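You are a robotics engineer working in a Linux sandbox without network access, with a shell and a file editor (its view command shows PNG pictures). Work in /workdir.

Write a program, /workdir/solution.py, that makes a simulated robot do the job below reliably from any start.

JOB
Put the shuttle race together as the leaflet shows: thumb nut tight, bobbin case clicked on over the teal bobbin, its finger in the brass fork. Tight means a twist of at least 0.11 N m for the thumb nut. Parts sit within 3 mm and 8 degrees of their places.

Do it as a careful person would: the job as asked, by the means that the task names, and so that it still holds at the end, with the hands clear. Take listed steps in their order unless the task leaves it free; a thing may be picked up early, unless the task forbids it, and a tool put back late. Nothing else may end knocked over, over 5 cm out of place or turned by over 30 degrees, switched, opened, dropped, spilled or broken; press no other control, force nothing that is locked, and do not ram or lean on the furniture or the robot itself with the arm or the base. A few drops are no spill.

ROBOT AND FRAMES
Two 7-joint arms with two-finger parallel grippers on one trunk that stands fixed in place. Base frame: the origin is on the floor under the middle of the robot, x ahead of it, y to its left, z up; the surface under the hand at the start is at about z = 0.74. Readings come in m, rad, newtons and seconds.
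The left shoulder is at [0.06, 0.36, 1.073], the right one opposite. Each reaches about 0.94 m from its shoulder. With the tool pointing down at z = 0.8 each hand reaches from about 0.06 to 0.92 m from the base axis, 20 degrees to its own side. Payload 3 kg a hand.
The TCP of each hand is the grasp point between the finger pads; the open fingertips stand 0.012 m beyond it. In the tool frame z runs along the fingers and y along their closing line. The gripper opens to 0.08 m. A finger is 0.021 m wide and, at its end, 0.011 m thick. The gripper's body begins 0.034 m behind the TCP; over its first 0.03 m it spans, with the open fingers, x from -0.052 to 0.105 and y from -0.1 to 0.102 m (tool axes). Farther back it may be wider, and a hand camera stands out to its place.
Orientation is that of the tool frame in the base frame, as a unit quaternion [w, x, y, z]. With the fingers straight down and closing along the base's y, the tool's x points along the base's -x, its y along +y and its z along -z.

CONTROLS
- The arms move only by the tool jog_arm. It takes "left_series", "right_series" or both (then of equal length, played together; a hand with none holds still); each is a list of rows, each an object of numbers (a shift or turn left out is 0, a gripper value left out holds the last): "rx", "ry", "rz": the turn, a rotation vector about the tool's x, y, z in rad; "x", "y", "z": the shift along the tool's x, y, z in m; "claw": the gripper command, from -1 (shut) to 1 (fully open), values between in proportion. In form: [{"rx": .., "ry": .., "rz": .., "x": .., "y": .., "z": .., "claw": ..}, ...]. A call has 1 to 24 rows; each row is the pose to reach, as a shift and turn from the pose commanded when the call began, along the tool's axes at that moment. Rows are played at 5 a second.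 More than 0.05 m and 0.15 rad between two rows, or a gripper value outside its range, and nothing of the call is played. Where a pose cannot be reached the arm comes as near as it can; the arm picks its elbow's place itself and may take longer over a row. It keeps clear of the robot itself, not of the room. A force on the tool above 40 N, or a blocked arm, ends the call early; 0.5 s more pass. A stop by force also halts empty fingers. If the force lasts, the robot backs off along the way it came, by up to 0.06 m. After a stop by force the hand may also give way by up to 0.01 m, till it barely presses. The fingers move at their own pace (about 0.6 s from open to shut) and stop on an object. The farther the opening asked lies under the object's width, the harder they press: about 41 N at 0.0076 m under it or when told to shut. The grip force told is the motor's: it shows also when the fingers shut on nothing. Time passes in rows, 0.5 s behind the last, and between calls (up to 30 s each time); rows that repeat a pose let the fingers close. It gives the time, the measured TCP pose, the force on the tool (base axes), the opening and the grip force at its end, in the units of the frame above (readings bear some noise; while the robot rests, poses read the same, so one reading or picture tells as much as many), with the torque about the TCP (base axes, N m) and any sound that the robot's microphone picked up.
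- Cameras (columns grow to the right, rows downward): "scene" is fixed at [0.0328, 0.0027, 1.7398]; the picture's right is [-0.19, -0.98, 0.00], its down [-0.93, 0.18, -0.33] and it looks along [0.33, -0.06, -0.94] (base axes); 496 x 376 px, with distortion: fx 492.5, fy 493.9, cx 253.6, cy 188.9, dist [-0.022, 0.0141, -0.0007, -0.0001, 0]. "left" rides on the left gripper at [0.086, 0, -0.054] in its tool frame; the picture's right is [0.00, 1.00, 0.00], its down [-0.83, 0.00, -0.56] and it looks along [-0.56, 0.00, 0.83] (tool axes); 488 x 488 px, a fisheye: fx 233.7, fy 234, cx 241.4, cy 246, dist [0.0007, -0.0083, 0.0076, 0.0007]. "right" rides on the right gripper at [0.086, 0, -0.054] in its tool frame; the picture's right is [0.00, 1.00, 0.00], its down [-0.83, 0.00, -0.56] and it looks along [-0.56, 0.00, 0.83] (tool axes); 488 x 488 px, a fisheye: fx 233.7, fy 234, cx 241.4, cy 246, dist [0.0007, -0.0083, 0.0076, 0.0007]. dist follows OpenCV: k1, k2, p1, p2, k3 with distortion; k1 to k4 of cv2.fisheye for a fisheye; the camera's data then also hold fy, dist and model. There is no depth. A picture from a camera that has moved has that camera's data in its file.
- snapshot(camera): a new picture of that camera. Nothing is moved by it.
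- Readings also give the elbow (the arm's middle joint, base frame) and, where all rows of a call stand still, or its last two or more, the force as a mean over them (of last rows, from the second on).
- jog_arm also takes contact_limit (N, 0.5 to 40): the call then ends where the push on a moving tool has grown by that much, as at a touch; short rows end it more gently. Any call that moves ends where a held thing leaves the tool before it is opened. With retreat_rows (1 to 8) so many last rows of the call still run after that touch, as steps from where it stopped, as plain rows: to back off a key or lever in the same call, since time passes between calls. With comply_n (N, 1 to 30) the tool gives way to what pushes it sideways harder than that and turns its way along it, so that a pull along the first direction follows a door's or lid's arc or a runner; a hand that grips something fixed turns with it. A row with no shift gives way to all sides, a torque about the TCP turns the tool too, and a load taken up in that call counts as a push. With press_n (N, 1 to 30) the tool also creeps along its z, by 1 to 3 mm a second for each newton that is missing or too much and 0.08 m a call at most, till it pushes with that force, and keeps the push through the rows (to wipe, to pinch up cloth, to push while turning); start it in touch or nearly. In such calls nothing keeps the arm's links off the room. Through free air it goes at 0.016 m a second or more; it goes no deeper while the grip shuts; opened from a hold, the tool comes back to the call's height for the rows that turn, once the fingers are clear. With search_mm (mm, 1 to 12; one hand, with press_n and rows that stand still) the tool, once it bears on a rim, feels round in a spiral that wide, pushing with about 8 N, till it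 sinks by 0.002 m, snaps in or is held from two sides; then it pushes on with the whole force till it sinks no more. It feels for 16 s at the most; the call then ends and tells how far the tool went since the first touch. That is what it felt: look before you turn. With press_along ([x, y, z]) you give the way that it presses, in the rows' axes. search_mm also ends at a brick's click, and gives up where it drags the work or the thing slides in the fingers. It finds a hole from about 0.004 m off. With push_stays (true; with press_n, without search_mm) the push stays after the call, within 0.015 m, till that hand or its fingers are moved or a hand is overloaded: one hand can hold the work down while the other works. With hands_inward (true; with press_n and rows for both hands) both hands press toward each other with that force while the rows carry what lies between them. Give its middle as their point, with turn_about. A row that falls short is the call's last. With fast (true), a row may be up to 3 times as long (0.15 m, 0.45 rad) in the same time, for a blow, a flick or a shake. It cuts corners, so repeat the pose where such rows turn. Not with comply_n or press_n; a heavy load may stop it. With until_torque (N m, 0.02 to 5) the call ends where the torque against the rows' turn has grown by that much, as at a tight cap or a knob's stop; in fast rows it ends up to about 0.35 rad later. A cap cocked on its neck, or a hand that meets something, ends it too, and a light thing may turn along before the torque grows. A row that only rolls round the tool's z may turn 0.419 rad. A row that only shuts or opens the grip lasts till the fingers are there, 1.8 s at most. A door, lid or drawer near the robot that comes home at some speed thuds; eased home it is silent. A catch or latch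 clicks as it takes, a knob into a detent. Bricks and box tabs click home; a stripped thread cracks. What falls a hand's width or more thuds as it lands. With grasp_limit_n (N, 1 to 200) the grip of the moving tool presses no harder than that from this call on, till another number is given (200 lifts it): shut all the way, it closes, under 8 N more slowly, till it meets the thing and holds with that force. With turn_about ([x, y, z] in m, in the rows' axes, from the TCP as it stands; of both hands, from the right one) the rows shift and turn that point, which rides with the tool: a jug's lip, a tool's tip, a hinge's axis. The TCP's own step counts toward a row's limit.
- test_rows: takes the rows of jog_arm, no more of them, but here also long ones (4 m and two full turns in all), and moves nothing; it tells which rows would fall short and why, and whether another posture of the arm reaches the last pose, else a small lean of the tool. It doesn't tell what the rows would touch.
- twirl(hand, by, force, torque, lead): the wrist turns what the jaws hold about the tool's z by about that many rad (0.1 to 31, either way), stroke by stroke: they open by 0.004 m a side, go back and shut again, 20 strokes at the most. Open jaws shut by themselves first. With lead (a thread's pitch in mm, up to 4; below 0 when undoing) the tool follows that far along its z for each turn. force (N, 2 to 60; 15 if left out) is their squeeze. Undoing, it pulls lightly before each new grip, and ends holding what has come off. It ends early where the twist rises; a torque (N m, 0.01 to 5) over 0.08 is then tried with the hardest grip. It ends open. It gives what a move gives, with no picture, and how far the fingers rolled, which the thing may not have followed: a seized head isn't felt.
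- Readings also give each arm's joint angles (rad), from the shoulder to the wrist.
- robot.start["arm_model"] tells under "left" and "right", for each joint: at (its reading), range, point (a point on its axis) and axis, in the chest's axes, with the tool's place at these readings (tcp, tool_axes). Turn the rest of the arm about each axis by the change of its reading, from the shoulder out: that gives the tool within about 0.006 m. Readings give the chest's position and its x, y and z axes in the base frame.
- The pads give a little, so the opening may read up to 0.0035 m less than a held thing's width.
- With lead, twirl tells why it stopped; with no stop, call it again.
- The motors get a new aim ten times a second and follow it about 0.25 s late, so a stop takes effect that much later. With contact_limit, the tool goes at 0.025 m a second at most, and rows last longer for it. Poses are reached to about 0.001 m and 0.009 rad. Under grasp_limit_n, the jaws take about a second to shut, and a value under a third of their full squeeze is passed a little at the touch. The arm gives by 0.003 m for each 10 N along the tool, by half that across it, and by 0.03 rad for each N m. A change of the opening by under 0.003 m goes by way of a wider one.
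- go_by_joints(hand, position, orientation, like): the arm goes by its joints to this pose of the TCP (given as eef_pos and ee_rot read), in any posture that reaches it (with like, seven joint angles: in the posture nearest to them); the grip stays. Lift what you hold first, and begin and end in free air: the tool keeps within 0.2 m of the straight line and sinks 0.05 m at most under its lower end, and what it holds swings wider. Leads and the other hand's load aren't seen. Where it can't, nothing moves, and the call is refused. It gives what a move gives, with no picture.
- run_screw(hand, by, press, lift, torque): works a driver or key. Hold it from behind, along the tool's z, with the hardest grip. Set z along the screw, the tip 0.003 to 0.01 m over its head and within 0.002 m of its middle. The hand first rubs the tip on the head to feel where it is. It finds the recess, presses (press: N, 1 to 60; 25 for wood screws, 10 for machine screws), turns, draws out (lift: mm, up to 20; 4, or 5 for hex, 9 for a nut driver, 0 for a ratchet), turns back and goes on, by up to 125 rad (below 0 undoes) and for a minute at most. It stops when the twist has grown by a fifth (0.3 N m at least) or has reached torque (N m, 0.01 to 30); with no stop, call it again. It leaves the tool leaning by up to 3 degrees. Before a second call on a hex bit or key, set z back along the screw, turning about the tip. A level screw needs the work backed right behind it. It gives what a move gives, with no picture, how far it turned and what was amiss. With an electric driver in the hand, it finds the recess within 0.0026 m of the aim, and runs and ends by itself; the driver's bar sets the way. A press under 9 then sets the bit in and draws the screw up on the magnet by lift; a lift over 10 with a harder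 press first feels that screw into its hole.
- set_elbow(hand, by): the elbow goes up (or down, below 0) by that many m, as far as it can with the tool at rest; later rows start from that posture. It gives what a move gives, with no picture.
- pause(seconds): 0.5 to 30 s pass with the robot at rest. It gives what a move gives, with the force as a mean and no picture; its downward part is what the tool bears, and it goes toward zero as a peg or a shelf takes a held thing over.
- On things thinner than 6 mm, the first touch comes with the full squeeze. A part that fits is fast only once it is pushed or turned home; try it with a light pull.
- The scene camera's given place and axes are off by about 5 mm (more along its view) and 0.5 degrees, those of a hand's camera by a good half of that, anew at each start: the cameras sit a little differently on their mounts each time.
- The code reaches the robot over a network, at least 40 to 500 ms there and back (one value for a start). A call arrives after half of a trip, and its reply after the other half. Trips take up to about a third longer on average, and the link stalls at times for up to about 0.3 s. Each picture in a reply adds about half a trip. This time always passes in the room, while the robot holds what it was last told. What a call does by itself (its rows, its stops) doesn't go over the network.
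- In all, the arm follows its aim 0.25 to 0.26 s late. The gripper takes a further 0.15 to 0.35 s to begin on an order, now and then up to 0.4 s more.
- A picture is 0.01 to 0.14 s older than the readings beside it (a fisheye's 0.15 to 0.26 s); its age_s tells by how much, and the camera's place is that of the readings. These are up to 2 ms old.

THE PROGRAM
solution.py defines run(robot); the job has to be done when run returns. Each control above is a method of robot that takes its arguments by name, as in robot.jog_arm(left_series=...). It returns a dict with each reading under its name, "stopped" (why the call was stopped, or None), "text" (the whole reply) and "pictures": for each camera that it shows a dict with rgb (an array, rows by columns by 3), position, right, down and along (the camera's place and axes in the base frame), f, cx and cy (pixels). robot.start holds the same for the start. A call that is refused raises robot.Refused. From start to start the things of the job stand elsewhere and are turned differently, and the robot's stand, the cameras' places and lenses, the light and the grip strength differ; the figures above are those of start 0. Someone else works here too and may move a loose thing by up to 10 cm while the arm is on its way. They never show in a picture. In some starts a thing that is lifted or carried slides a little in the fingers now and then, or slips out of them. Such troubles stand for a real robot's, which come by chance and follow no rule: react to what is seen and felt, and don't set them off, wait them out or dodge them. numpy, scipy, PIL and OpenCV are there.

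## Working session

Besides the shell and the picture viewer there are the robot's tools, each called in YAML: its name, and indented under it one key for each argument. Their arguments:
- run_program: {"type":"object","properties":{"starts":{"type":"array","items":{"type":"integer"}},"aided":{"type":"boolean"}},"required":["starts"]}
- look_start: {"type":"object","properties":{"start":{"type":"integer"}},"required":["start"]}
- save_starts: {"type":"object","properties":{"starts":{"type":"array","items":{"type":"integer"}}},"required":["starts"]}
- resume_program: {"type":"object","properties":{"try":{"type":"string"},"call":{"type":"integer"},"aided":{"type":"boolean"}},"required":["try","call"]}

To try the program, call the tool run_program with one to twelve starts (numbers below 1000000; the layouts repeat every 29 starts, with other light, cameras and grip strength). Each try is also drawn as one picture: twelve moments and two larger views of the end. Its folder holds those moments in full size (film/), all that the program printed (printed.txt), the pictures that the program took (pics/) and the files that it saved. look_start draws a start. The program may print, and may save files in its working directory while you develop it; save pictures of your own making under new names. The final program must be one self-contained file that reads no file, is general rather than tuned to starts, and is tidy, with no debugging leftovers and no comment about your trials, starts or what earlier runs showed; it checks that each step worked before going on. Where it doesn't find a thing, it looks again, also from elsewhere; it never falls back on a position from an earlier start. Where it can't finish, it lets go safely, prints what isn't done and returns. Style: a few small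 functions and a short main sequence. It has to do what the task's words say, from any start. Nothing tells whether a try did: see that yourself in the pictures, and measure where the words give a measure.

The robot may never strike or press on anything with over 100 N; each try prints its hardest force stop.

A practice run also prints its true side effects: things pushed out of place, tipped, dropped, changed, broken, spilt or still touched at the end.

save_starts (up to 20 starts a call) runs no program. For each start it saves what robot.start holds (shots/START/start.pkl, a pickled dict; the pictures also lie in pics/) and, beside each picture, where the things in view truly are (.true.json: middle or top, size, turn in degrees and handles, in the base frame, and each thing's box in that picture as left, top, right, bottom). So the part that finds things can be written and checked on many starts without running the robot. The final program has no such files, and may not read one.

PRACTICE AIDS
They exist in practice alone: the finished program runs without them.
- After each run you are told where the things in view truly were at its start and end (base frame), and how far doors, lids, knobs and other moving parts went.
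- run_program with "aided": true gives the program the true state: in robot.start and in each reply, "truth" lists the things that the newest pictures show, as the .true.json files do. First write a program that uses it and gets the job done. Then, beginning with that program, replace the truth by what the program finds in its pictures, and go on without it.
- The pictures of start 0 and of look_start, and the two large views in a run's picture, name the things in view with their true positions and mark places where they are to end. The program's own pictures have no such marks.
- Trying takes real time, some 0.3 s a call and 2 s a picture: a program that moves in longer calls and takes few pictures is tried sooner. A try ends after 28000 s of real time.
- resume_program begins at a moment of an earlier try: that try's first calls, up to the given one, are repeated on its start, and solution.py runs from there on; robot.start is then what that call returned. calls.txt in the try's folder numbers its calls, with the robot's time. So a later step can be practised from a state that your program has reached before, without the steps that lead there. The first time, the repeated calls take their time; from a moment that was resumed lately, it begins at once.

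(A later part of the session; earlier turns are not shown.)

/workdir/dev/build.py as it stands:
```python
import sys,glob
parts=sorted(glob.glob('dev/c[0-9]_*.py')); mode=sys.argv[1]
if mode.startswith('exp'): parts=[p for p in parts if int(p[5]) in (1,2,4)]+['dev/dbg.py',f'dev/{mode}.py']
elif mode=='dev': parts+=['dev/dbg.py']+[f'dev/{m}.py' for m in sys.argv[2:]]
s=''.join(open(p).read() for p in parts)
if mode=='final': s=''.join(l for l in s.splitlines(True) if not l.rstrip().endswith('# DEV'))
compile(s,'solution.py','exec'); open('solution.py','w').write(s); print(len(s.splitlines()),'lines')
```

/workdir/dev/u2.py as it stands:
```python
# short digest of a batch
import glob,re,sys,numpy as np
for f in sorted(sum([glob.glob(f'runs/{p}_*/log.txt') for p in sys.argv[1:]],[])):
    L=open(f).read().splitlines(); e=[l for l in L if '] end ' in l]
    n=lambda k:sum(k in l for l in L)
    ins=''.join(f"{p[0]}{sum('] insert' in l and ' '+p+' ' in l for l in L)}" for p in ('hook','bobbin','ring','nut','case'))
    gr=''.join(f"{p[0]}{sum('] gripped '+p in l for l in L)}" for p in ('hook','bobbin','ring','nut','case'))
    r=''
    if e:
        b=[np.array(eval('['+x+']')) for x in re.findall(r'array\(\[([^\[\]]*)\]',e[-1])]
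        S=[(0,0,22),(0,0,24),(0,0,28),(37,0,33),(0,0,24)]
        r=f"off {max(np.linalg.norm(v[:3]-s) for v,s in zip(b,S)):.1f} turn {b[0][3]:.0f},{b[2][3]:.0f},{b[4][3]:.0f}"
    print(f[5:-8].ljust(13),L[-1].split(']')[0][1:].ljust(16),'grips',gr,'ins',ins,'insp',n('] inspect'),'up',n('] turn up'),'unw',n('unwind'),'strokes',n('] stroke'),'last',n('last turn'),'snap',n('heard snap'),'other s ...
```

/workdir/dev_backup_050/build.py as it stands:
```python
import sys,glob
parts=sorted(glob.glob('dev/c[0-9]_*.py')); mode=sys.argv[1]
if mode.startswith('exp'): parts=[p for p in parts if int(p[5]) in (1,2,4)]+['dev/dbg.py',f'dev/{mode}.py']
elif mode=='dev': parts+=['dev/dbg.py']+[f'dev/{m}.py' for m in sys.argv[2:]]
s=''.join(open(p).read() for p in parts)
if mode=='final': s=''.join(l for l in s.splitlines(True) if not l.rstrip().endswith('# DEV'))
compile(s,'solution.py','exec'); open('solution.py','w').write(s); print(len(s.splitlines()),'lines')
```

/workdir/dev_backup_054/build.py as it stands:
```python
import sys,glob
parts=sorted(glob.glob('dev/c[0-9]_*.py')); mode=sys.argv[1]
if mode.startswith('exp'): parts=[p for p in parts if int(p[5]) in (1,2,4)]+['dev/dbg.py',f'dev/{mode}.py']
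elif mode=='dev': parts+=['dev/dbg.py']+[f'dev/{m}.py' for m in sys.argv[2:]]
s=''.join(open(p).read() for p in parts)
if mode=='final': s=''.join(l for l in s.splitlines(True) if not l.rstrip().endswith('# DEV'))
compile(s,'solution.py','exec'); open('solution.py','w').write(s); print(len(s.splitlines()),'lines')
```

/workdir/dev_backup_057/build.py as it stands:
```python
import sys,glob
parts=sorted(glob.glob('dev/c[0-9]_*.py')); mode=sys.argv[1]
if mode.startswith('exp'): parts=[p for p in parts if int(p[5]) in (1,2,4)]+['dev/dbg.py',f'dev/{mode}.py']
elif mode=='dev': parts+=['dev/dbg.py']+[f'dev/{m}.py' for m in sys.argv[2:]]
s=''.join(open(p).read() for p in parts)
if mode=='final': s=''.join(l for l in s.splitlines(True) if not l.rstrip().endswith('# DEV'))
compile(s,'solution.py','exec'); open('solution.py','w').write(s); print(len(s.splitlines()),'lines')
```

run_program:
  starts: [156,157,158,159,160,161,162,163,164,165,166,167]
  aided: true

```text
start 156: the program ran to its end; ended at 702 s after 373 calls; force stops 0; side effects: none; picture: runs/061_start156/film.png
truly, at the start (base frame, m): shuttle race middle [0.516, 0.192, 0.761], turned -49.0 degrees; shuttle hook middle [0.579, 0.078, 0.749], turned 77.0 degrees; teal bobbin middle [0.527, -0.273, 0.746], turned 58.0 degrees; race ring middle [0.506, -0.192, 0.755], turned -39.0 degrees; thumb nut middle [0.364, 0.075, 0.748], turned -159.0 degrees; bobbin case middle [0.389, -0.283, 0.749], turned -109.0 degrees; green long-sleeved top middle [0.703, -0.353, 0.769]; shuttle parts tray middle [0.475, -0.11, 0.747], turned -90.0 degrees; leaflet middle [0.773, 0.064, 0.873], turned -104.0 degrees; yellow t-shirt middle [0.706, 0.449, 0.777]
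truly, at the end (base frame, m): shuttle race middle [0.48, 0.148, 0.761], turned -45.0 degrees; shuttle hook middle [0.483, 0.15, 0.771], turned -46.0 degrees; race ring middle [0.48, 0.148, 0.774], turned -45.0 degrees; thumb nut middle [0.506, 0.121, 0.781], turned 171.0 degrees; bobbin case middle [0.484, 0.152, 0.773], turned -44.0 degrees
Looking again: stopped in row 19 (right hand): the held thing left the tool; the commanded pose is now the measured one.
Looking again: stopped in row 3 (left hand): the held thing left the tool; the commanded pose is now the measured one.
The shuttle race is together.

start 157: the program ran to its end; ended at 854 s after 427 calls; force stops 0; side effects: none; picture: runs/061_start157/film.png
truly, at the start (base frame, m): shuttle race middle [0.632, 0.18, 0.761], turned 46.0 degrees; shuttle hook middle [0.705, -0.28, 0.749], turned -151.0 degrees; teal bobbin middle [0.493, 0.031, 0.746], turned 96.0 degrees; race ring middle [0.77, -0.013, 0.746], turned 92.0 degrees; thumb nut middle [0.516, -0.164, 0.748], turned -161.0 degrees; bobbin case middle [0.608, -0.293, 0.749], turned 98.0 degrees; shuttle parts tray middle [0.664, -0.088, 0.747], turned -67.0 degrees; yellow t-shirt middle [0.856, 0.45, 0.777]; leaflet middle [0.923, 0.09, 0.873], turned -89.0 degrees
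truly, at the end (base frame, m): shuttle race middle [0.633, 0.18, 0.761], turned 45.0 degrees; shuttle hook middle [0.631, 0.183, 0.771], turned 44.0 degrees; race ring middle [0.633, 0.18, 0.774], turned 45.0 degrees; thumb nut middle [0.659, 0.207, 0.781], turned -150.0 degrees; bobbin case middle [0.629, 0.184, 0.773], turned 48.0 degrees
The shuttle race is together.

start 158: the program ran to its end; ended at 707 s after 392 calls; force stops 0; side effects: none; picture: runs/061_start158/film.png
truly, at the start (base frame, m): shuttle race middle [0.574, 0.116, 0.761], turned -81.0 degrees; shuttle hook middle [0.352, -0.352, 0.749], turned 121.0 degrees; teal bobbin middle [0.549, -0.307, 0.752], turned -119.0 degrees; race ring middle [0.348, -0.075, 0.746], turned -8.0 degrees; thumb nut middle [0.611, -0.287, 0.748], turned 179.0 degrees; bobbin case middle [0.465, -0.26, 0.755], turned -131.0 degrees; green long-sleeved top middle [0.703, -0.453, 0.769]; leaflet middle [0.745, -0.078, 0.873], turned -90.0 degrees; yellow t-shirt middle [0.706, 0.35, 0.777]; shuttle parts tray middle [0.475, -0.21, 0.747], turned -90.0 degrees
truly, at the end (base frame, m): shuttle race middle [0.535, 0.028, 0.761], turned -74.0 degrees; shuttle hook middle [0.539, 0.029, 0.771], turned -74.0 degrees; teal bobbin middle [0.535, 0.028, 0.77], turned -83.0 degrees; race ring middle [0.535, 0.029, 0.774], turned -74.0 degrees; thumb nut middle [0.545, -0.007, 0.781], turned -179.0 degrees; bobbin case middle [0.541, 0.03, 0.773], turned -74.0 degrees
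Looking again: stopped in row 8 (left hand): the held thing left the tool; the commanded pose is now the measured one.
Looking again: stopped in row 3 (right hand): the held thing left the tool; the commanded pose is now the measured one.
The shuttle race is together.

start 159: the program ran to its end; ended at 790 s after 421 calls; force stops 0; side effects: none; picture: runs/061_start159/film.png
truly, at the start (base frame, m): shuttle race middle [0.375, 0.329, 0.761], turned 95.0 degrees; shuttle hook middle [0.412, -0.094, 0.755], turned -143.0 degrees; teal bobbin middle [0.309, 0.238, 0.746], turned 66.0 degrees; race ring middle [0.348, 0.197, 0.746], turned -4.0 degrees; thumb nut middle [0.507, -0.187, 0.748], turned 143.0 degrees; bobbin case middle [0.286, -0.047, 0.749], turned -164.0 degrees; leaflet middle [0.664, 0.124, 0.873], turned -83.0 degrees; shuttle parts tray middle [0.425, -0.06, 0.747], turned -90.0 degrees; yellow t-shirt middle [0.656, 0.499, 0.777]
truly, at the end (base frame, m): shuttle race middle [0.375, 0.33, 0.761], turned 94.0 degrees; shuttle hook middle [0.371, 0.33, 0.771], turned 93.0 degrees; race ring middle [0.375, 0.33, 0.774], turned 94.0 degrees; thumb nut middle [0.372, 0.367, 0.781], turned 170.0 degrees; bobbin case middle [0.369, 0.33, 0.773], turned 95.0 degrees
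truly, parts that move: mailer left front ear turns from 90 (shut) to 0 (open) degrees: -0 at the start, -0 to -0 on the way, -0 at the end; mailer front wall turns from 90 (shut) to 0 (open) degrees: 0 at the start, 0 to 0 on the way, 0 at the end
Looking again: the hook does not go in.
The shuttle race is together.

start 160: the program ran to its end; ended at 728 s after 359 calls; force stops 0; side effects: none; picture: runs/061_start160/film.png
truly, at the start (base frame, m): shuttle race middle [0.531, 0.156, 0.761], turned 43.0 degrees; shuttle hook middle [0.505, -0.059, 0.755], turned 50.0 degrees; teal bobbin middle [0.717, -0.062, 0.746], turned -139.0 degrees; race ring middle [0.475, -0.179, 0.753], turned -84.0 degrees; thumb nut middle [0.651, 0.134, 0.748], turned -171.0 degrees; bobbin case middle [0.656, -0.186, 0.749], turned -46.0 degrees; shuttle parts tray middle [0.575, -0.06, 0.747], turned -90.0 degrees; leaflet middle [0.868, 0.161, 0.873], turned -86.0 degrees
truly, at the end (base frame, m): shuttle race middle [0.519, 0.211, 0.761], turned 40.0 degrees; shuttle hook middle [0.518, 0.213, 0.771], turned 39.0 degrees; race ring middle [0.52, 0.211, 0.774], turned 40.0 degrees; thumb nut middle [0.548, 0.235, 0.781], turned 170.0 degrees; bobbin case middle [0.516, 0.215, 0.773], turned 41.0 degrees
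Looking again: stopped in row 17 (left hand): the held thing left the tool; the commanded pose is now the measured one.
The shuttle race is together.

start 161: the program ran to its end; ended at 691 s after 355 calls; force stops 0; side effects: none; picture: runs/061_start161/film.png
truly, at the start (base frame, m): shuttle race middle [0.444, 0.183, 0.761], turned 11.0 degrees; shuttle hook middle [0.376, -0.273, 0.749], turned 151.0 degrees; teal bobbin middle [0.488, 0.059, 0.746], turned 136.0 degrees; race ring middle [0.51, -0.203, 0.756], turned -64.0 degrees; thumb nut middle [0.611, -0.246, 0.748], turned -36.0 degrees; bobbin case middle [0.59, 0.223, 0.749], turned 110.0 degrees; shuttle parts tray middle [0.475, -0.11, 0.747], turned -90.0 degrees; leaflet middle [0.758, -0.008, 0.873], turned -88.0 degrees; green long-sleeved top middle [0.703, -0.353, 0.769]; yellow t-shirt middle [0.706, 0.45, 0.777]
truly, at the end (base frame, m): shuttle race middle [0.443, 0.183, 0.761], turned 10.0 degrees; shuttle hook middle [0.443, 0.185, 0.771], turned 12.0 degrees; race ring middle [0.443, 0.182, 0.774], turned 10.0 degrees; thumb nut middle [0.48, 0.189, 0.781], turned -10.0 degrees; bobbin case middle [0.442, 0.188, 0.773], turned 11.0 degrees
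Looking again: stopped in row 9 (right hand): the held thing left the tool; the commanded pose is now the measured one.
The shuttle race is together.

start 162: the program ran to its end; ended at 833 s after 395 calls; force stops 0; side effects: none; picture: runs/061_start162/film.png
truly, at the start (base frame, m): shuttle race middle [0.465, 0.223, 0.761], turned 105.0 degrees; shuttle hook middle [0.647, -0.133, 0.749], turned -108.0 degrees; teal bobbin middle [0.458, -0.059, 0.752], turned 116.0 degrees; race ring middle [0.5, 0.061, 0.746], turned -145.0 degrees; thumb nut middle [0.394, 0.07, 0.748], turned -12.0 degrees; bobbin case middle [0.547, -0.095, 0.755], turned -41.0 degrees; shuttle parts tray middle [0.525, -0.11, 0.747], turned -90.0 degrees; leaflet middle [0.802, 0.118, 0.873], turned -92.0 degrees; yellow t-shirt middle [0.756, 0.449, 0.777]
truly, at the end (base frame, m): shuttle race middle [0.464, 0.223, 0.761], turned 106.0 degrees; shuttle hook middle [0.461, 0.222, 0.771], turned 103.0 degrees; race ring middle [0.465, 0.223, 0.774], turned 106.0 degrees; thumb nut middle [0.454, 0.259, 0.781], turned -10.0 degrees; bobbin case middle [0.459, 0.221, 0.773], turned 106.0 degrees
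The shuttle race is together.

start 163: the program ran to its end; ended at 699 s after 350 calls; force stops 0; side effects: none; picture: runs/061_start163/film.png
truly, at the start (base frame, m): shuttle race middle [0.412, 0.064, 0.761], turned -96.0 degrees; shuttle hook middle [0.591, -0.088, 0.749], turned 180.0 degrees; teal bobbin middle [0.398, -0.219, 0.746], turned -73.0 degrees; race ring middle [0.539, -0.385, 0.755], turned -110.0 degrees; thumb nut middle [0.631, -0.278, 0.748], turned -170.0 degrees; bobbin case middle [0.445, -0.072, 0.749], turned -11.0 degrees; shuttle parts tray middle [0.525, -0.26, 0.747], turned -90.0 degrees; yellow t-shirt middle [0.756, 0.3, 0.777]; leaflet middle [0.816, -0.12, 0.873], turned -84.0 degrees; green long-sleeved top middle [0.753, -0.503, 0.769]
truly, at the end (base frame, m): shuttle race middle [0.413, 0.063, 0.761], turned -95.0 degrees; shuttle hook middle [0.416, 0.062, 0.771], turned -97.0 degrees; teal bobbin middle [0.413, 0.063, 0.77], turned -58.0 degrees; race ring middle [0.413, 0.063, 0.774], turned -96.0 degrees; thumb nut middle [0.409, 0.026, 0.781], turned -145.0 degrees; bobbin case middle [0.418, 0.062, 0.773], turned -94.0 degrees
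The shuttle race is together.

start 164: the program ran to its end; ended at 1207 s after 511 calls; force stops 0; side effects: none; picture: runs/061_start164/film.png
truly, at the start (base frame, m): shuttle race middle [0.406, 0.115, 0.761], turned -95.0 degrees; shuttle hook middle [0.318, 0.058, 0.749], turned 52.0 degrees; teal bobbin middle [0.368, -0.363, 0.746], turned 31.0 degrees; race ring middle [0.264, -0.216, 0.746], turned 65.0 degrees; thumb nut middle [0.552, -0.149, 0.748], turned -68.0 degrees; bobbin case middle [0.364, -0.235, 0.755], turned 73.0 degrees; leaflet middle [0.716, -0.087, 0.873], turned -95.0 degrees; shuttle parts tray middle [0.4, -0.203, 0.747], turned -94.0 degrees; green long-sleeved top middle [0.653, -0.453, 0.769]; yellow t-shirt middle [0.656, 0.35, 0.777]
truly, at the end (base frame, m): shuttle race middle [0.446, 0.08, 0.761], turned -92.0 degrees; shuttle hook middle [0.449, 0.08, 0.771], turned -94.0 degrees; race ring middle [0.445, 0.08, 0.774], turned -92.0 degrees; thumb nut middle [0.445, 0.043, 0.781], turned -79.0 degrees; bobbin case middle [0.452, 0.08, 0.773], turned -92.0 degrees
Looking again: the case is no longer there.
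Looking again: stopped in row 4 (left hand): the held thing left the tool; the commanded pose is now the measured one.
The shuttle race is together.

start 165: the program ran to its end; ended at 880 s after 451 calls; force stops 0; side effects: none; picture: runs/061_start165/film.png
truly, at the start (base frame, m): shuttle race middle [0.477, 0.112, 0.761], turned 99.0 degrees; shuttle hook middle [0.548, -0.144, 0.749], turned -12.0 degrees; teal bobbin middle [0.315, -0.093, 0.746], turned 18.0 degrees; race ring middle [0.455, -0.038, 0.76], turned 68.0 degrees; thumb nut middle [0.47, -0.178, 0.754], turned 87.0 degrees; bobbin case middle [0.3, -0.041, 0.749], turned -164.0 degrees; green long-sleeved top middle [0.653, -0.353, 0.769]; yellow t-shirt middle [0.656, 0.45, 0.777]; leaflet middle [0.707, 0.05, 0.873], turned -85.0 degrees; shuttle parts tray middle [0.432, -0.108, 0.747], turned -93.0 degrees
truly, at the end (base frame, m): shuttle race middle [0.477, 0.112, 0.761], turned 99.0 degrees; shuttle hook middle [0.474, 0.112, 0.771], turned 100.0 degrees; race ring middle [0.477, 0.113, 0.774], turned 99.0 degrees; thumb nut middle [0.472, 0.149, 0.781], turned 95.0 degrees; bobbin case middle [0.471, 0.111, 0.773], turned 100.0 degrees
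Looking again: the hook does not go in.
The shuttle race is together.

start 166: the program ran to its end; ended at 949 s after 427 calls; force stops 0; side effects: none; picture: runs/061_start166/film.png
truly, at the start (base frame, m): shuttle race middle [0.572, 0.211, 0.761], turned -148.0 degrees; shuttle hook middle [0.709, -0.095, 0.749], turned -34.0 degrees; teal bobbin middle [0.594, -0.255, 0.752], turned -96.0 degrees; race ring middle [0.528, -0.152, 0.752], turned -34.0 degrees; thumb nut middle [0.613, -0.032, 0.748], turned -136.0 degrees; bobbin case middle [0.511, -0.331, 0.749], turned 119.0 degrees; shuttle parts tray middle [0.575, -0.16, 0.747], turned -90.0 degrees; yellow t-shirt middle [0.806, 0.399, 0.777]; leaflet middle [0.873, -0.033, 0.873], turned -91.0 degrees; green long-sleeved top middle [0.803, -0.403, 0.769]
truly, at the end (base frame, m): shuttle race middle [0.572, 0.21, 0.761], turned -148.0 degrees; shuttle hook middle [0.574, 0.207, 0.771], turned -150.0 degrees; race ring middle [0.572, 0.21, 0.774], turned -148.0 degrees; thumb nut middle [0.541, 0.19, 0.781], turned -134.0 degrees; bobbin case middle [0.576, 0.205, 0.773], turned -149.0 degrees
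Looking again: stopped in row 14 (left hand): the held thing left the tool; the commanded pose is now the measured one.
Looking again: stopped in row 6 (left hand): the held thing left the tool; the commanded pose is now the measured one.
Looking again: stopped in row 10 (right hand): the held thing left the tool; the commanded pose is now the measured one.
Looking again: stopped in row 4 (left hand): the held thing left the tool; the commanded pose is now the measured one.
The shuttle race is together.

start 167: the program ran to its end; ended at 589 s after 327 calls; force stops 0; side effects: none; picture: runs/061_start167/film.png
truly, at the start (base frame, m): shuttle race middle [0.482, 0.139, 0.761], turned 85.0 degrees; shuttle hook middle [0.345, -0.084, 0.749], turned 95.0 degrees; teal bobbin middle [0.344, -0.183, 0.746], turned 138.0 degrees; race ring middle [0.359, 0.006, 0.746], turned 150.0 degrees; thumb nut middle [0.526, -0.122, 0.754], turned -47.0 degrees; bobbin case middle [0.488, -0.056, 0.755], turned -43.0 degrees; shuttle parts tray middle [0.486, -0.141, 0.747], turned -87.0 degrees; green long-sleeved top middle [0.703, -0.353, 0.769]; yellow t-shirt middle [0.706, 0.449, 0.777]; leaflet middle [0.716, 0.062, 0.873], turned -90.0 degrees
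truly, at the end (base frame, m): shuttle race middle [0.481, 0.139, 0.761], turned 86.0 degrees; shuttle hook middle [0.479, 0.138, 0.771], turned 86.0 degrees; race ring middle [0.482, 0.138, 0.774], turned 86.0 degrees; thumb nut middle [0.484, 0.175, 0.781], turned -41.0 degrees; bobbin case middle [0.476, 0.139, 0.773], turned 85.0 degrees
The shuttle race is together.
```

```bash
cd /workdir; python3 dev/u2.py 061; for s in 159 165; do echo == $s; grep "insert\|sits\|grip \|PRINT\|located\|in hand" runs/061_start$s/log.txt | head -42 | cut -c1-230; done
```

```text
061_start156  67 c373 702s     grips h1b2r1n1c2 ins h1b1r1n1c3 insp 14 up 0 unw 0 strokes 12 last 1 snap 1 other sounds 0 off 0.9 turn -1,0,1 | stopped in row 19 (right hand): ; stopped in row 3 (left hand): th;
061_start157  75 c427 854s     grips h2b1r2n1c2 ins h5b2r1n2c1 insp 15 up 0 unw 0 strokes 12 last 1 snap 1 other sounds 0 off 1.0 turn -1,0,3 |
061_start158  70 c392 707s     grips h2b1r2n1c1 ins h1b1r1n6c1 insp 14 up 0 unw 0 strokes 12 last 1 snap 1 other sounds 0 off 1.0 turn -0,-0,-0 | stopped in row 8 (left hand): th; stopped in row 3 (right hand): t;
061_start159  73 c421 790s     grips h2b1r1n1c1 ins h12b2r1n1c1 insp 13 up 0 unw 0 strokes 12 last 1 snap 1 other sounds 0 off 1.0 turn -1,0,1 | the hook does not go in.;
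061_start160  63 c359 728s     grips h1b1r2n1c1 ins h2b1r2n1c1 insp 13 up 0 unw 0 strokes 12 last 1 snap 1 other sounds 0 off 1.7 turn -1,0,1 | stopped in row 17 (left hand): t;
061_start161  62 c355 691s     grips h1b1r1n2c1 ins h2b1r1n1c1 insp 13 up 0 unw 0 strokes 12 last 1 snap 1 other sounds 0 off 1.9 turn 2,-0,1 | stopped in row 9 (right hand): t;
061_start162  70 c395 833s     grips h1b1r1n1c1 ins h2b1r1n8c3 insp 12 up 0 unw 0 strokes 12 last 1 snap 1 other sounds 0 off 1.0 turn -3,-0,-0 |
061_start163  62 c350 699s     grips h1b1r1n1c1 ins h3b1r1n1c4 insp 12 up 0 unw 0 strokes 12 last 1 snap 1 other sounds 0 off 1.0 turn -2,-1,1 |
061_start164  102 c511 1207s   grips h1b1r1n1c3 ins h3b1r1n1c2 insp 26 up 0 unw 0 strokes 12 last 1 snap 1 other sounds 0 off 1.0 turn -2,0,0 | the case is no longer there.; stopped in row 4 (left hand): th;
061_start165  79 c451 880s     grips h2b1r1n1c1 ins h16b1r1n1c1 insp 14 up 0 unw 0 strokes 12 last 1 snap 1 other sounds 0 off 1.0 turn 1,0,1 | the hook does not go in.;
061_start166  77 c427 948s     grips h1b2r2n2c3 ins h1b1r1n1c1 insp 17 up 0 unw 0 strokes 12 last 1 snap 1 other sounds 0 off 1.0 turn -2,0,-1 | stopped in row 14 (left hand): t; stopped in row 6 (left hand): th; stopped in row 10 (right hand): ; stopped in row 4 (left hand): th;
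061_start167  59 c327 589s     grips h1b1r1n1c1 ins h1b1r1n1c3 insp 12 up 0 unw 0 strokes 12 last 1 snap 1 other sounds 0 off 2.1 turn -0,-0,-1 |
== 159
[18 c71 137s] located hook [ 0.7  0.4 -0.8 -2.6  0.   0. ]
[18 c71 137s] sits hook [-420.73    3.96  -16.8   118.99    0.  ] ('true', array([-421.4,    2. ,    6. ,  122. ]), 0)
[18 c71 137s] grip right hook [ 0.74  6.05 18.5  -7.  ] 17.4 cost 0.98 0.68 roll 125.66 lean 0.0
[20 c82 172s] in hand hook 0.52 [-0.19 -0.42 -2.06 -0.05  0.07 -2.81] 16.2 [0.4 0.6 1.3 1.2 0.1 0. ]
[21 c86 193s] in hand hook 0.64 [-0.14 -0.27 -1.88  0.97  0.32 -3.22] 16.2 [ 0.  -0.2  0.6  0.6  1.1  0. ]
[21 c89 198s] insert right hook [0. 0.] above 4.41 base [ 0.02  0.64 26.41  0.21] tips 33.0 ('true', array([ 1.5,  0.2, 27. ,  3. ]), 1)
[22 c92 201s] in hand hook 0.65 [-0.05 -0.21 -1.96  1.16  0.06 -3.06] 16.2 [-0.1 -0.8  1.4  0.5  1.3  1. ]
[22 c95 206s] insert right hook [-0.07  0.07] above 4.31 base [ 0.07  0.52 26.31  0.2 ] tips 32.9 ('true', array([ 0.5,  0.2, 27. ,  3. ]), 1)
[23 c98 210s] in hand hook 0.65 [-0.12 -0.25 -1.91  0.99  0.15 -3.27] 16.2 [ 0.3 -0.9  1.3  0.7  0.9  0. ]
[23 c101 214s] insert right hook [ 0.02 -0.2 ] above 4.48 base [ 0.41  0.25 26.48  0.24] tips 33.1 ('true', array([ 1.5,  0.1, 27. ,  2. ]), 0)
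[24 c104 218s] in hand hook 0.65 [-0.04 -0.2  -2.01  1.24 -0.02 -3.2 ] 16.2 [ 0.  -0.8  1.7  1.6  1.1  0. ]
[24 c107 222s] insert right hook [0.18 0.24] above 3.61 base [-0.71  0.43 25.61 -0.27] tips 32.2 ('true', array([ 0.5,  0.2, 26. ,  2. ]), 1)
[25 c110 226s] in hand hook 0.64 [-0.07 -0.24 -2.03  1.23 -0.1  -3.22] 16.2 [-0.4 -0.9  1.7  1.1  1.4  1. ]
[25 c113 230s] insert right hook [-0.39 -0.07] above 4.51 base [ 0.34 -0.83 26.51 -0.25] tips 33.1 ('true', array([ 1.4, -0.8, 27. ,  2. ]), 1)
[26 c116 234s] in hand hook 0.65 [-0.13 -0.31 -2.    1.16  0.27 -3.06] 16.2 [ 0.2 -0.3  1.6  1.   1.3  1. ]
[26 c119 239s] insert right hook [ 0.42 -0.27] above 4.28 base [-0.47  0.34 26.28 -0.19] tips 32.9 ('true', array([ 0.5,  0.2, 27. ,  2. ]), 0)
[27 c122 242s] in hand hook 0.64 [-0.13 -0.26 -1.96  1.2   0.3  -3.1 ] 16.2 [ 0.7 -0.7  0.6  1.   1.1  0. ]
[27 c125 247s] insert right hook [-0.16  0.58] above 4.28 base [-0.19  0.56 26.28  0.14] tips 32.9 ('true', array([ 0.5,  0.2, 27. ,  2. ]), 0)
[28 c128 250s] in hand hook 0.65 [-0.15 -0.27 -1.98  1.24  0.09 -3.03] 16.2 [-0.2 -0.9  1.   1.4  1.1  0. ]
[28 c131 255s] insert right hook [-0.32 -0.62] above 4.51 base [-0.07 -0.41 26.51  0.21] tips 33.1 ('true', array([ 0.4, -0.8, 27. ,  2. ]), 1)
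[29 c134 258s] in hand hook 0.64 [-0.26 -0.21 -2.15  1.08  0.47 -3.07] 16.2 [ 0.7 -0.6  1.4  1.5  1.4  1. ]
[29 c137 263s] insert right hook [0.75 0.27] above 4.91 base [ 1.45  0.47 26.91  0.27] tips 33.5 ('true', array([ 2.5,  0.1, 28. ,  3. ]), 1)
[30 c140 266s] in hand hook 0.65 [-0.21 -0.36 -1.96  0.99  0.4  -3.16] 16.2 [ 0.  -0.3  1.1  1.2  1.   0. ]
[30 c143 272s] insert right hook [-0.83  0.34] above 2.49 base [-0.81 -0.   24.49 -0.1 ] tips 31.1 ('true', array([ 0.4, -0.8, 25. ,  2. ]), 0)
[30 c143 272s] PRINT Looking again: the hook does not go in.
[32 c155 297s] located hook [-0.4  0.4  0.7  1.6  0.7  0. ]
[32 c155 297s] sits hook [-210.28  -32.62  -21.25   13.41    0.68] ('true', array([-210.6,  -33.4,    0. ,   12. ]), 0)
[32 c155 297s] grip right hook [-0.   6.1 18.5  0. ] 17.4 cost 0.05 0.58 roll 10.45 lean 0.0
[34 c165 312s] in hand hook 0.46 [ 0.41 -0.22  0.3  -0.22 -0.26 -1.77] 16.6 [ 0.1 -0.6  0.4  3.4  0.6  0. ]
[35 c169 324s] in hand hook 0.6 [ 0.11 -0.41  0.15  0.57 -0.1  -1.42] 16.6 [-0.4  0.1  0.6  3.   0.3  1. ]
[35 c172 329s] insert right hook [0. 0.] above 5.37 base [-0.11 -0.26 27.37 -0.13] tips 33.9 ('true', array([ 0.2, -0.8, 26. , -1. ]), 1)
[36 c175 332s] in hand hook 0.62 [ 0.18 -0.26  0.35  0.4  -0.18 -1.56] 16.6 [-0.5  0.6  0.7  2.6  0.5  1. ]
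[36 c178 338s] insert right hook [-0.07  0.07] above 0.97 base [-0.15 -0.1  22.97 -0.18] tips 29.5 ('true', array([ 0.2, -0.8, 22. , -1. ]), 1)
[38 c188 350s] located hook [-0.9 -0.5 -0.  -1.6  0.   0. ]
[38 c188 350s] sits hook [ 0.28 -0.31  0.   -2.83  0.  ] ('true', array([ 0.2, -0.8, 22. , -1. ]), 0)
[40 c194 358s] located bobbin [ 0.3  0.1 -0.  -0.   0.   0. ]
[40 c194 358s] sits bobbin [-84.85  73.27 -23.7  -94.96   0.  ] ('true', array([-84.9,  73.7,   0. , -29. ]), 0)
[40 c194 358s] grip right bobbin [  0.  -0.  15. 110.] 20.2 cost 0.01 0.0 roll -2.34 lean 0.0
[42 c204 373s] in hand bobbin 0.58 [-1.32 -0.02  0.53 -0.06  0.2   0.01] 18.9 [-0.1  1.4 -0.5 -0.   0.2  0. ]
[43 c208 381s] in hand bobbin 0.58 [-1.17 -0.19  0.45 -0.39 -0.07  0.  ] 18.8 [-1.   1.8 -0.4 -0.   0.3  0. ]
[43 c212 387s] insert right bobbin [0. 0.] above 5.2 base [  0.23   0.33  39.2  -89.86] tips 42.2 ('true', array([ 0.1,  1. , 39. , -7. ]), 0)
[44 c215 389s] in hand bobbin 0.59 [-1.09 -0.24  0.62 -0.33 -0.06  0.  ] 18.8 [-0.2  1.5 -0.5 -0.   0.3  0. ]
== 165
[18 c73 141s] located hook [-1.   0.5  0.   0.2  0.   0. ]
[18 c73 141s] sits hook [-266.18  -28.07  -22.   -110.84    0.  ] ('true', array([-267.5,  -28.7,    0. , -111. ]), 0)
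[18 c73 141s] grip left hook [  0.    6.1  18.5 180. ] 17.4 cost 0.66 0.02 roll -101.04 lean 0.0
[20 c83 160s] in hand hook 0.33 [ 0.68 -0.41 -0.59 -0.08 -0.9   0.26] 16.3 [ 0.5  1.1  0.6 -0.1  1.   0. ]
[21 c87 175s] in hand hook 0.41 [ 0.96 -0.19 -0.6   0.32 -0.13  3.36] 16.3 [-1.3  0.4  1.1 -2.5  0.5  0. ]
[21 c90 180s] insert left hook [0. 0.] above 6.2 base [-1.69  1.21 28.2   0.04] tips 35.1 ('true', array([-2.1,  0.7, 28. ,  3. ]), 1)
[22 c93 183s] in hand hook 0.42 [ 1.01 -0.36 -0.55  0.   -0.34  3.13] 16.3 [-1.  -0.2  0.3 -3.   0.9  1. ]
[22 c96 188s] insert left hook [-0.07  0.07] above 5.64 base [-0.66  0.3  27.64  0.3 ] tips 34.6 ('true', array([-1.2,  0.5, 27. ,  3. ]), 1)
[23 c99 192s] in hand hook 0.45 [ 1.06 -0.32 -0.55  0.3  -0.22  3.46] 16.3 [-0.7  0.1  1.1 -3.3  0.9  1. ]
[23 c102 197s] insert left hook [ 0.02 -0.2 ] above 6.14 base [-0.21  1.1  28.14 -0.07] tips 35.1 ('true', array([-1. ,  1.5, 28. ,  3. ]), 1)
[24 c105 200s] in hand hook 0.41 [ 0.84 -0.38 -0.37 -0.01  0.22  3.45] 16.3 [-1.  -0.5  1.  -3.3  0.4  1. ]
[24 c109 207s] insert left hook [0.18 0.24] above 6.36 base [ 0.68  1.18 28.36 -0.14] tips 35.5 ('true', array([-0. ,  1.4, 28. ,  3. ]), 1)
[25 c112 210s] in hand hook 0.45 [ 0.92 -0.29 -0.44  0.31 -0.11  3.42] 16.3 [-0.5 -0.6  0.8 -3.4  1.2  1. ]
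[25 c115 216s] insert left hook [-0.39 -0.07] above 4.74 base [-0.42 -0.53 26.74 -0.08] tips 33.8 ('true', array([-0.2,  0.4, 27. ,  3. ]), 1)
[26 c118 219s] in hand hook 0.44 [ 0.91 -0.36 -0.44  0.42 -0.17  3.5 ] 16.3 [-0.5 -0.5  0.5 -3.4  1.3  1. ]
[26 c121 225s] insert left hook [ 0.42 -0.27] above 5.43 base [ 0.4  -0.53 27.43  0.23] tips 34.5 ('true', array([-0.2,  0.4, 27. ,  3. ]), 0)
[27 c124 228s] in hand hook 0.43 [ 0.99 -0.18 -0.51  0.32  0.1   3.4 ] 16.3 [-1.   0.4  0.9 -3.   0.6  0. ]
[27 c128 235s] insert left hook [-0.16  0.58] above 5.2 base [-0.42 -0.13 27.2  -0.02] tips 34.2 ('true', array([-1.2,  0.5, 27. ,  3. ]), 1)
[28 c131 238s] in hand hook 0.44 [ 0.87 -0.4  -0.51  0.01  0.1   3.48] 16.3 [-0.7  0.3  1.2 -3.4  0.9  1. ]
[28 c134 244s] insert left hook [-0.32 -0.62] above 5.61 base [-1.44 -0.69 27.61 -0.05] tips 34.6 ('true', array([-1.3, -0.5, 27. ,  3. ]), 1)
[29 c137 247s] in hand hook 0.43 [ 0.88 -0.31 -0.5   0.34 -0.35  3.45] 16.3 [-1.3 -0.6  0.6 -3.3  1.4  1. ]
[29 c141 254s] insert left hook [0.75 0.27] above 5.69 base [ 0.35  0.43 27.69 -0.03] tips 34.7 ('true', array([-0.2,  0.4, 28. ,  3. ]), 0)
[30 c145 259s] in hand hook 0.45 [ 1.   -0.3  -0.35  0.28 -0.22  3.44] 16.3 [-0.5 -0.5  1.1 -3.3  0.9  0. ]
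[30 c148 265s] insert left hook [-0.83  0.34] above 2.44 base [ 0.02 -0.16 24.44 -0.02] tips 31.6 ('true', array([-0.2,  0.4, 25. ,  3. ]), 0)
[30 c148 265s] PRINT Looking again: the hook does not go in.
[32 c160 288s] located hook [-1.1 -0.7 -0.4 -2.9  0.5  0. ]
[32 c160 288s] sits hook [  7.29 113.   -22.44  -8.8    0.46] ('true', array([  6.7, 111.6,   0. ,  -6. ]), 0)
[32 c160 288s] grip left hook [  0.    6.1  18.5 180. ] 17.4 cost 0.02 0.02 roll -3.87 lean 0.0
[34 c170 304s] in hand hook 0.41 [ 0.26 -0.31 -0.78  0.09  0.39  0.1 ] 16.5 [-0.6  0.6  0.3 -3.   0.5  0. ]
[35 c174 313s] in hand hook 0.43 [ 0.33 -0.17 -0.98 -0.06 -0.07  0.41] 16.5 [-0.6  0.1  1.3 -2.8  0.   0. ]
[35 c177 318s] insert left hook [0. 0.] above 4.81 base [-0.44  0.27 26.81  0.18] tips 33.9 ('true', array([-1.3, -0.5, 27. ,  3. ]), 0)
[36 c180 322s] in hand hook 0.4 [ 0.37 -0.34 -0.93  0.19 -0.08  0.53] 16.5 [-1.2 -0.4  1.1 -3.4  0.2  0. ]
[36 c183 327s] insert left hook [-0.07  0.07] above 5.5 base [ 0.83  1.05 27.5   0.22] tips 34.6 ('true', array([-0. ,  1.4, 28. ,  3. ]), 0)
[37 c186 331s] in hand hook 0.4 [ 0.37 -0.43 -1.09  0.04 -0.1   0.54] 16.5 [-0.8 -0.4  0.8 -3.4  0.   0. ]
[37 c189 336s] insert left hook [ 0.02 -0.2 ] above 5.7 base [-0.08  1.29 27.7   0.21] tips 34.8 ('true', array([-1. ,  1.5, 28. ,  3. ]), 0)
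[38 c192 339s] in hand hook 0.41 [ 0.44 -0.46 -1.18 -0.1   0.01  0.35] 16.5 [-1.4 -0.4  1.1 -2.2  0.2  0. ]
[38 c195 345s] insert left hook [0.18 0.24] above 5.7 base [-1.06  0.83 27.7  -0.18] tips 34.8 ('true', array([-2.1,  1.7, 28. ,  2. ]), 0)
[39 c198 348s] in hand hook 0.4 [ 0.32 -0.25 -0.83  0.28  0.06  0.71] 16.5 [-0.4 -0.6  0.8 -3.   0.3  0. ]
[39 c201 353s] insert left hook [-0.39 -0.07] above 4.7 base [-0.68 -0.41 26.7  -0.23] tips 33.8 ('true', array([-1.4, -0.5, 27. ,  2. ]), 1)
[40 c204 357s] in hand hook 0.42 [ 0.56 -0.15 -1.01  0.64 -0.52  0.74] 16.5 [-1.1 -0.5  0.5 -3.   1.   1. ]
[40 c207 364s] insert left hook [ 0.42 -0.27] above -0.4 base [ 0.97 -0.38 21.6  -0.26] tips 28.7 ('true', array([-0.4, -0.6, 22. ,  2. ]), 0)
[42 c216 374s] located hook [-0.8 -0.6 -0.   0.8  0.   0. ]
```

```bash
cd /workdir; python3 dev/build.py final; cp solution.py dev/final_v2.py; grep -n "truth\|open(\|pickle" solution.py
```

```text
1258 lines
```

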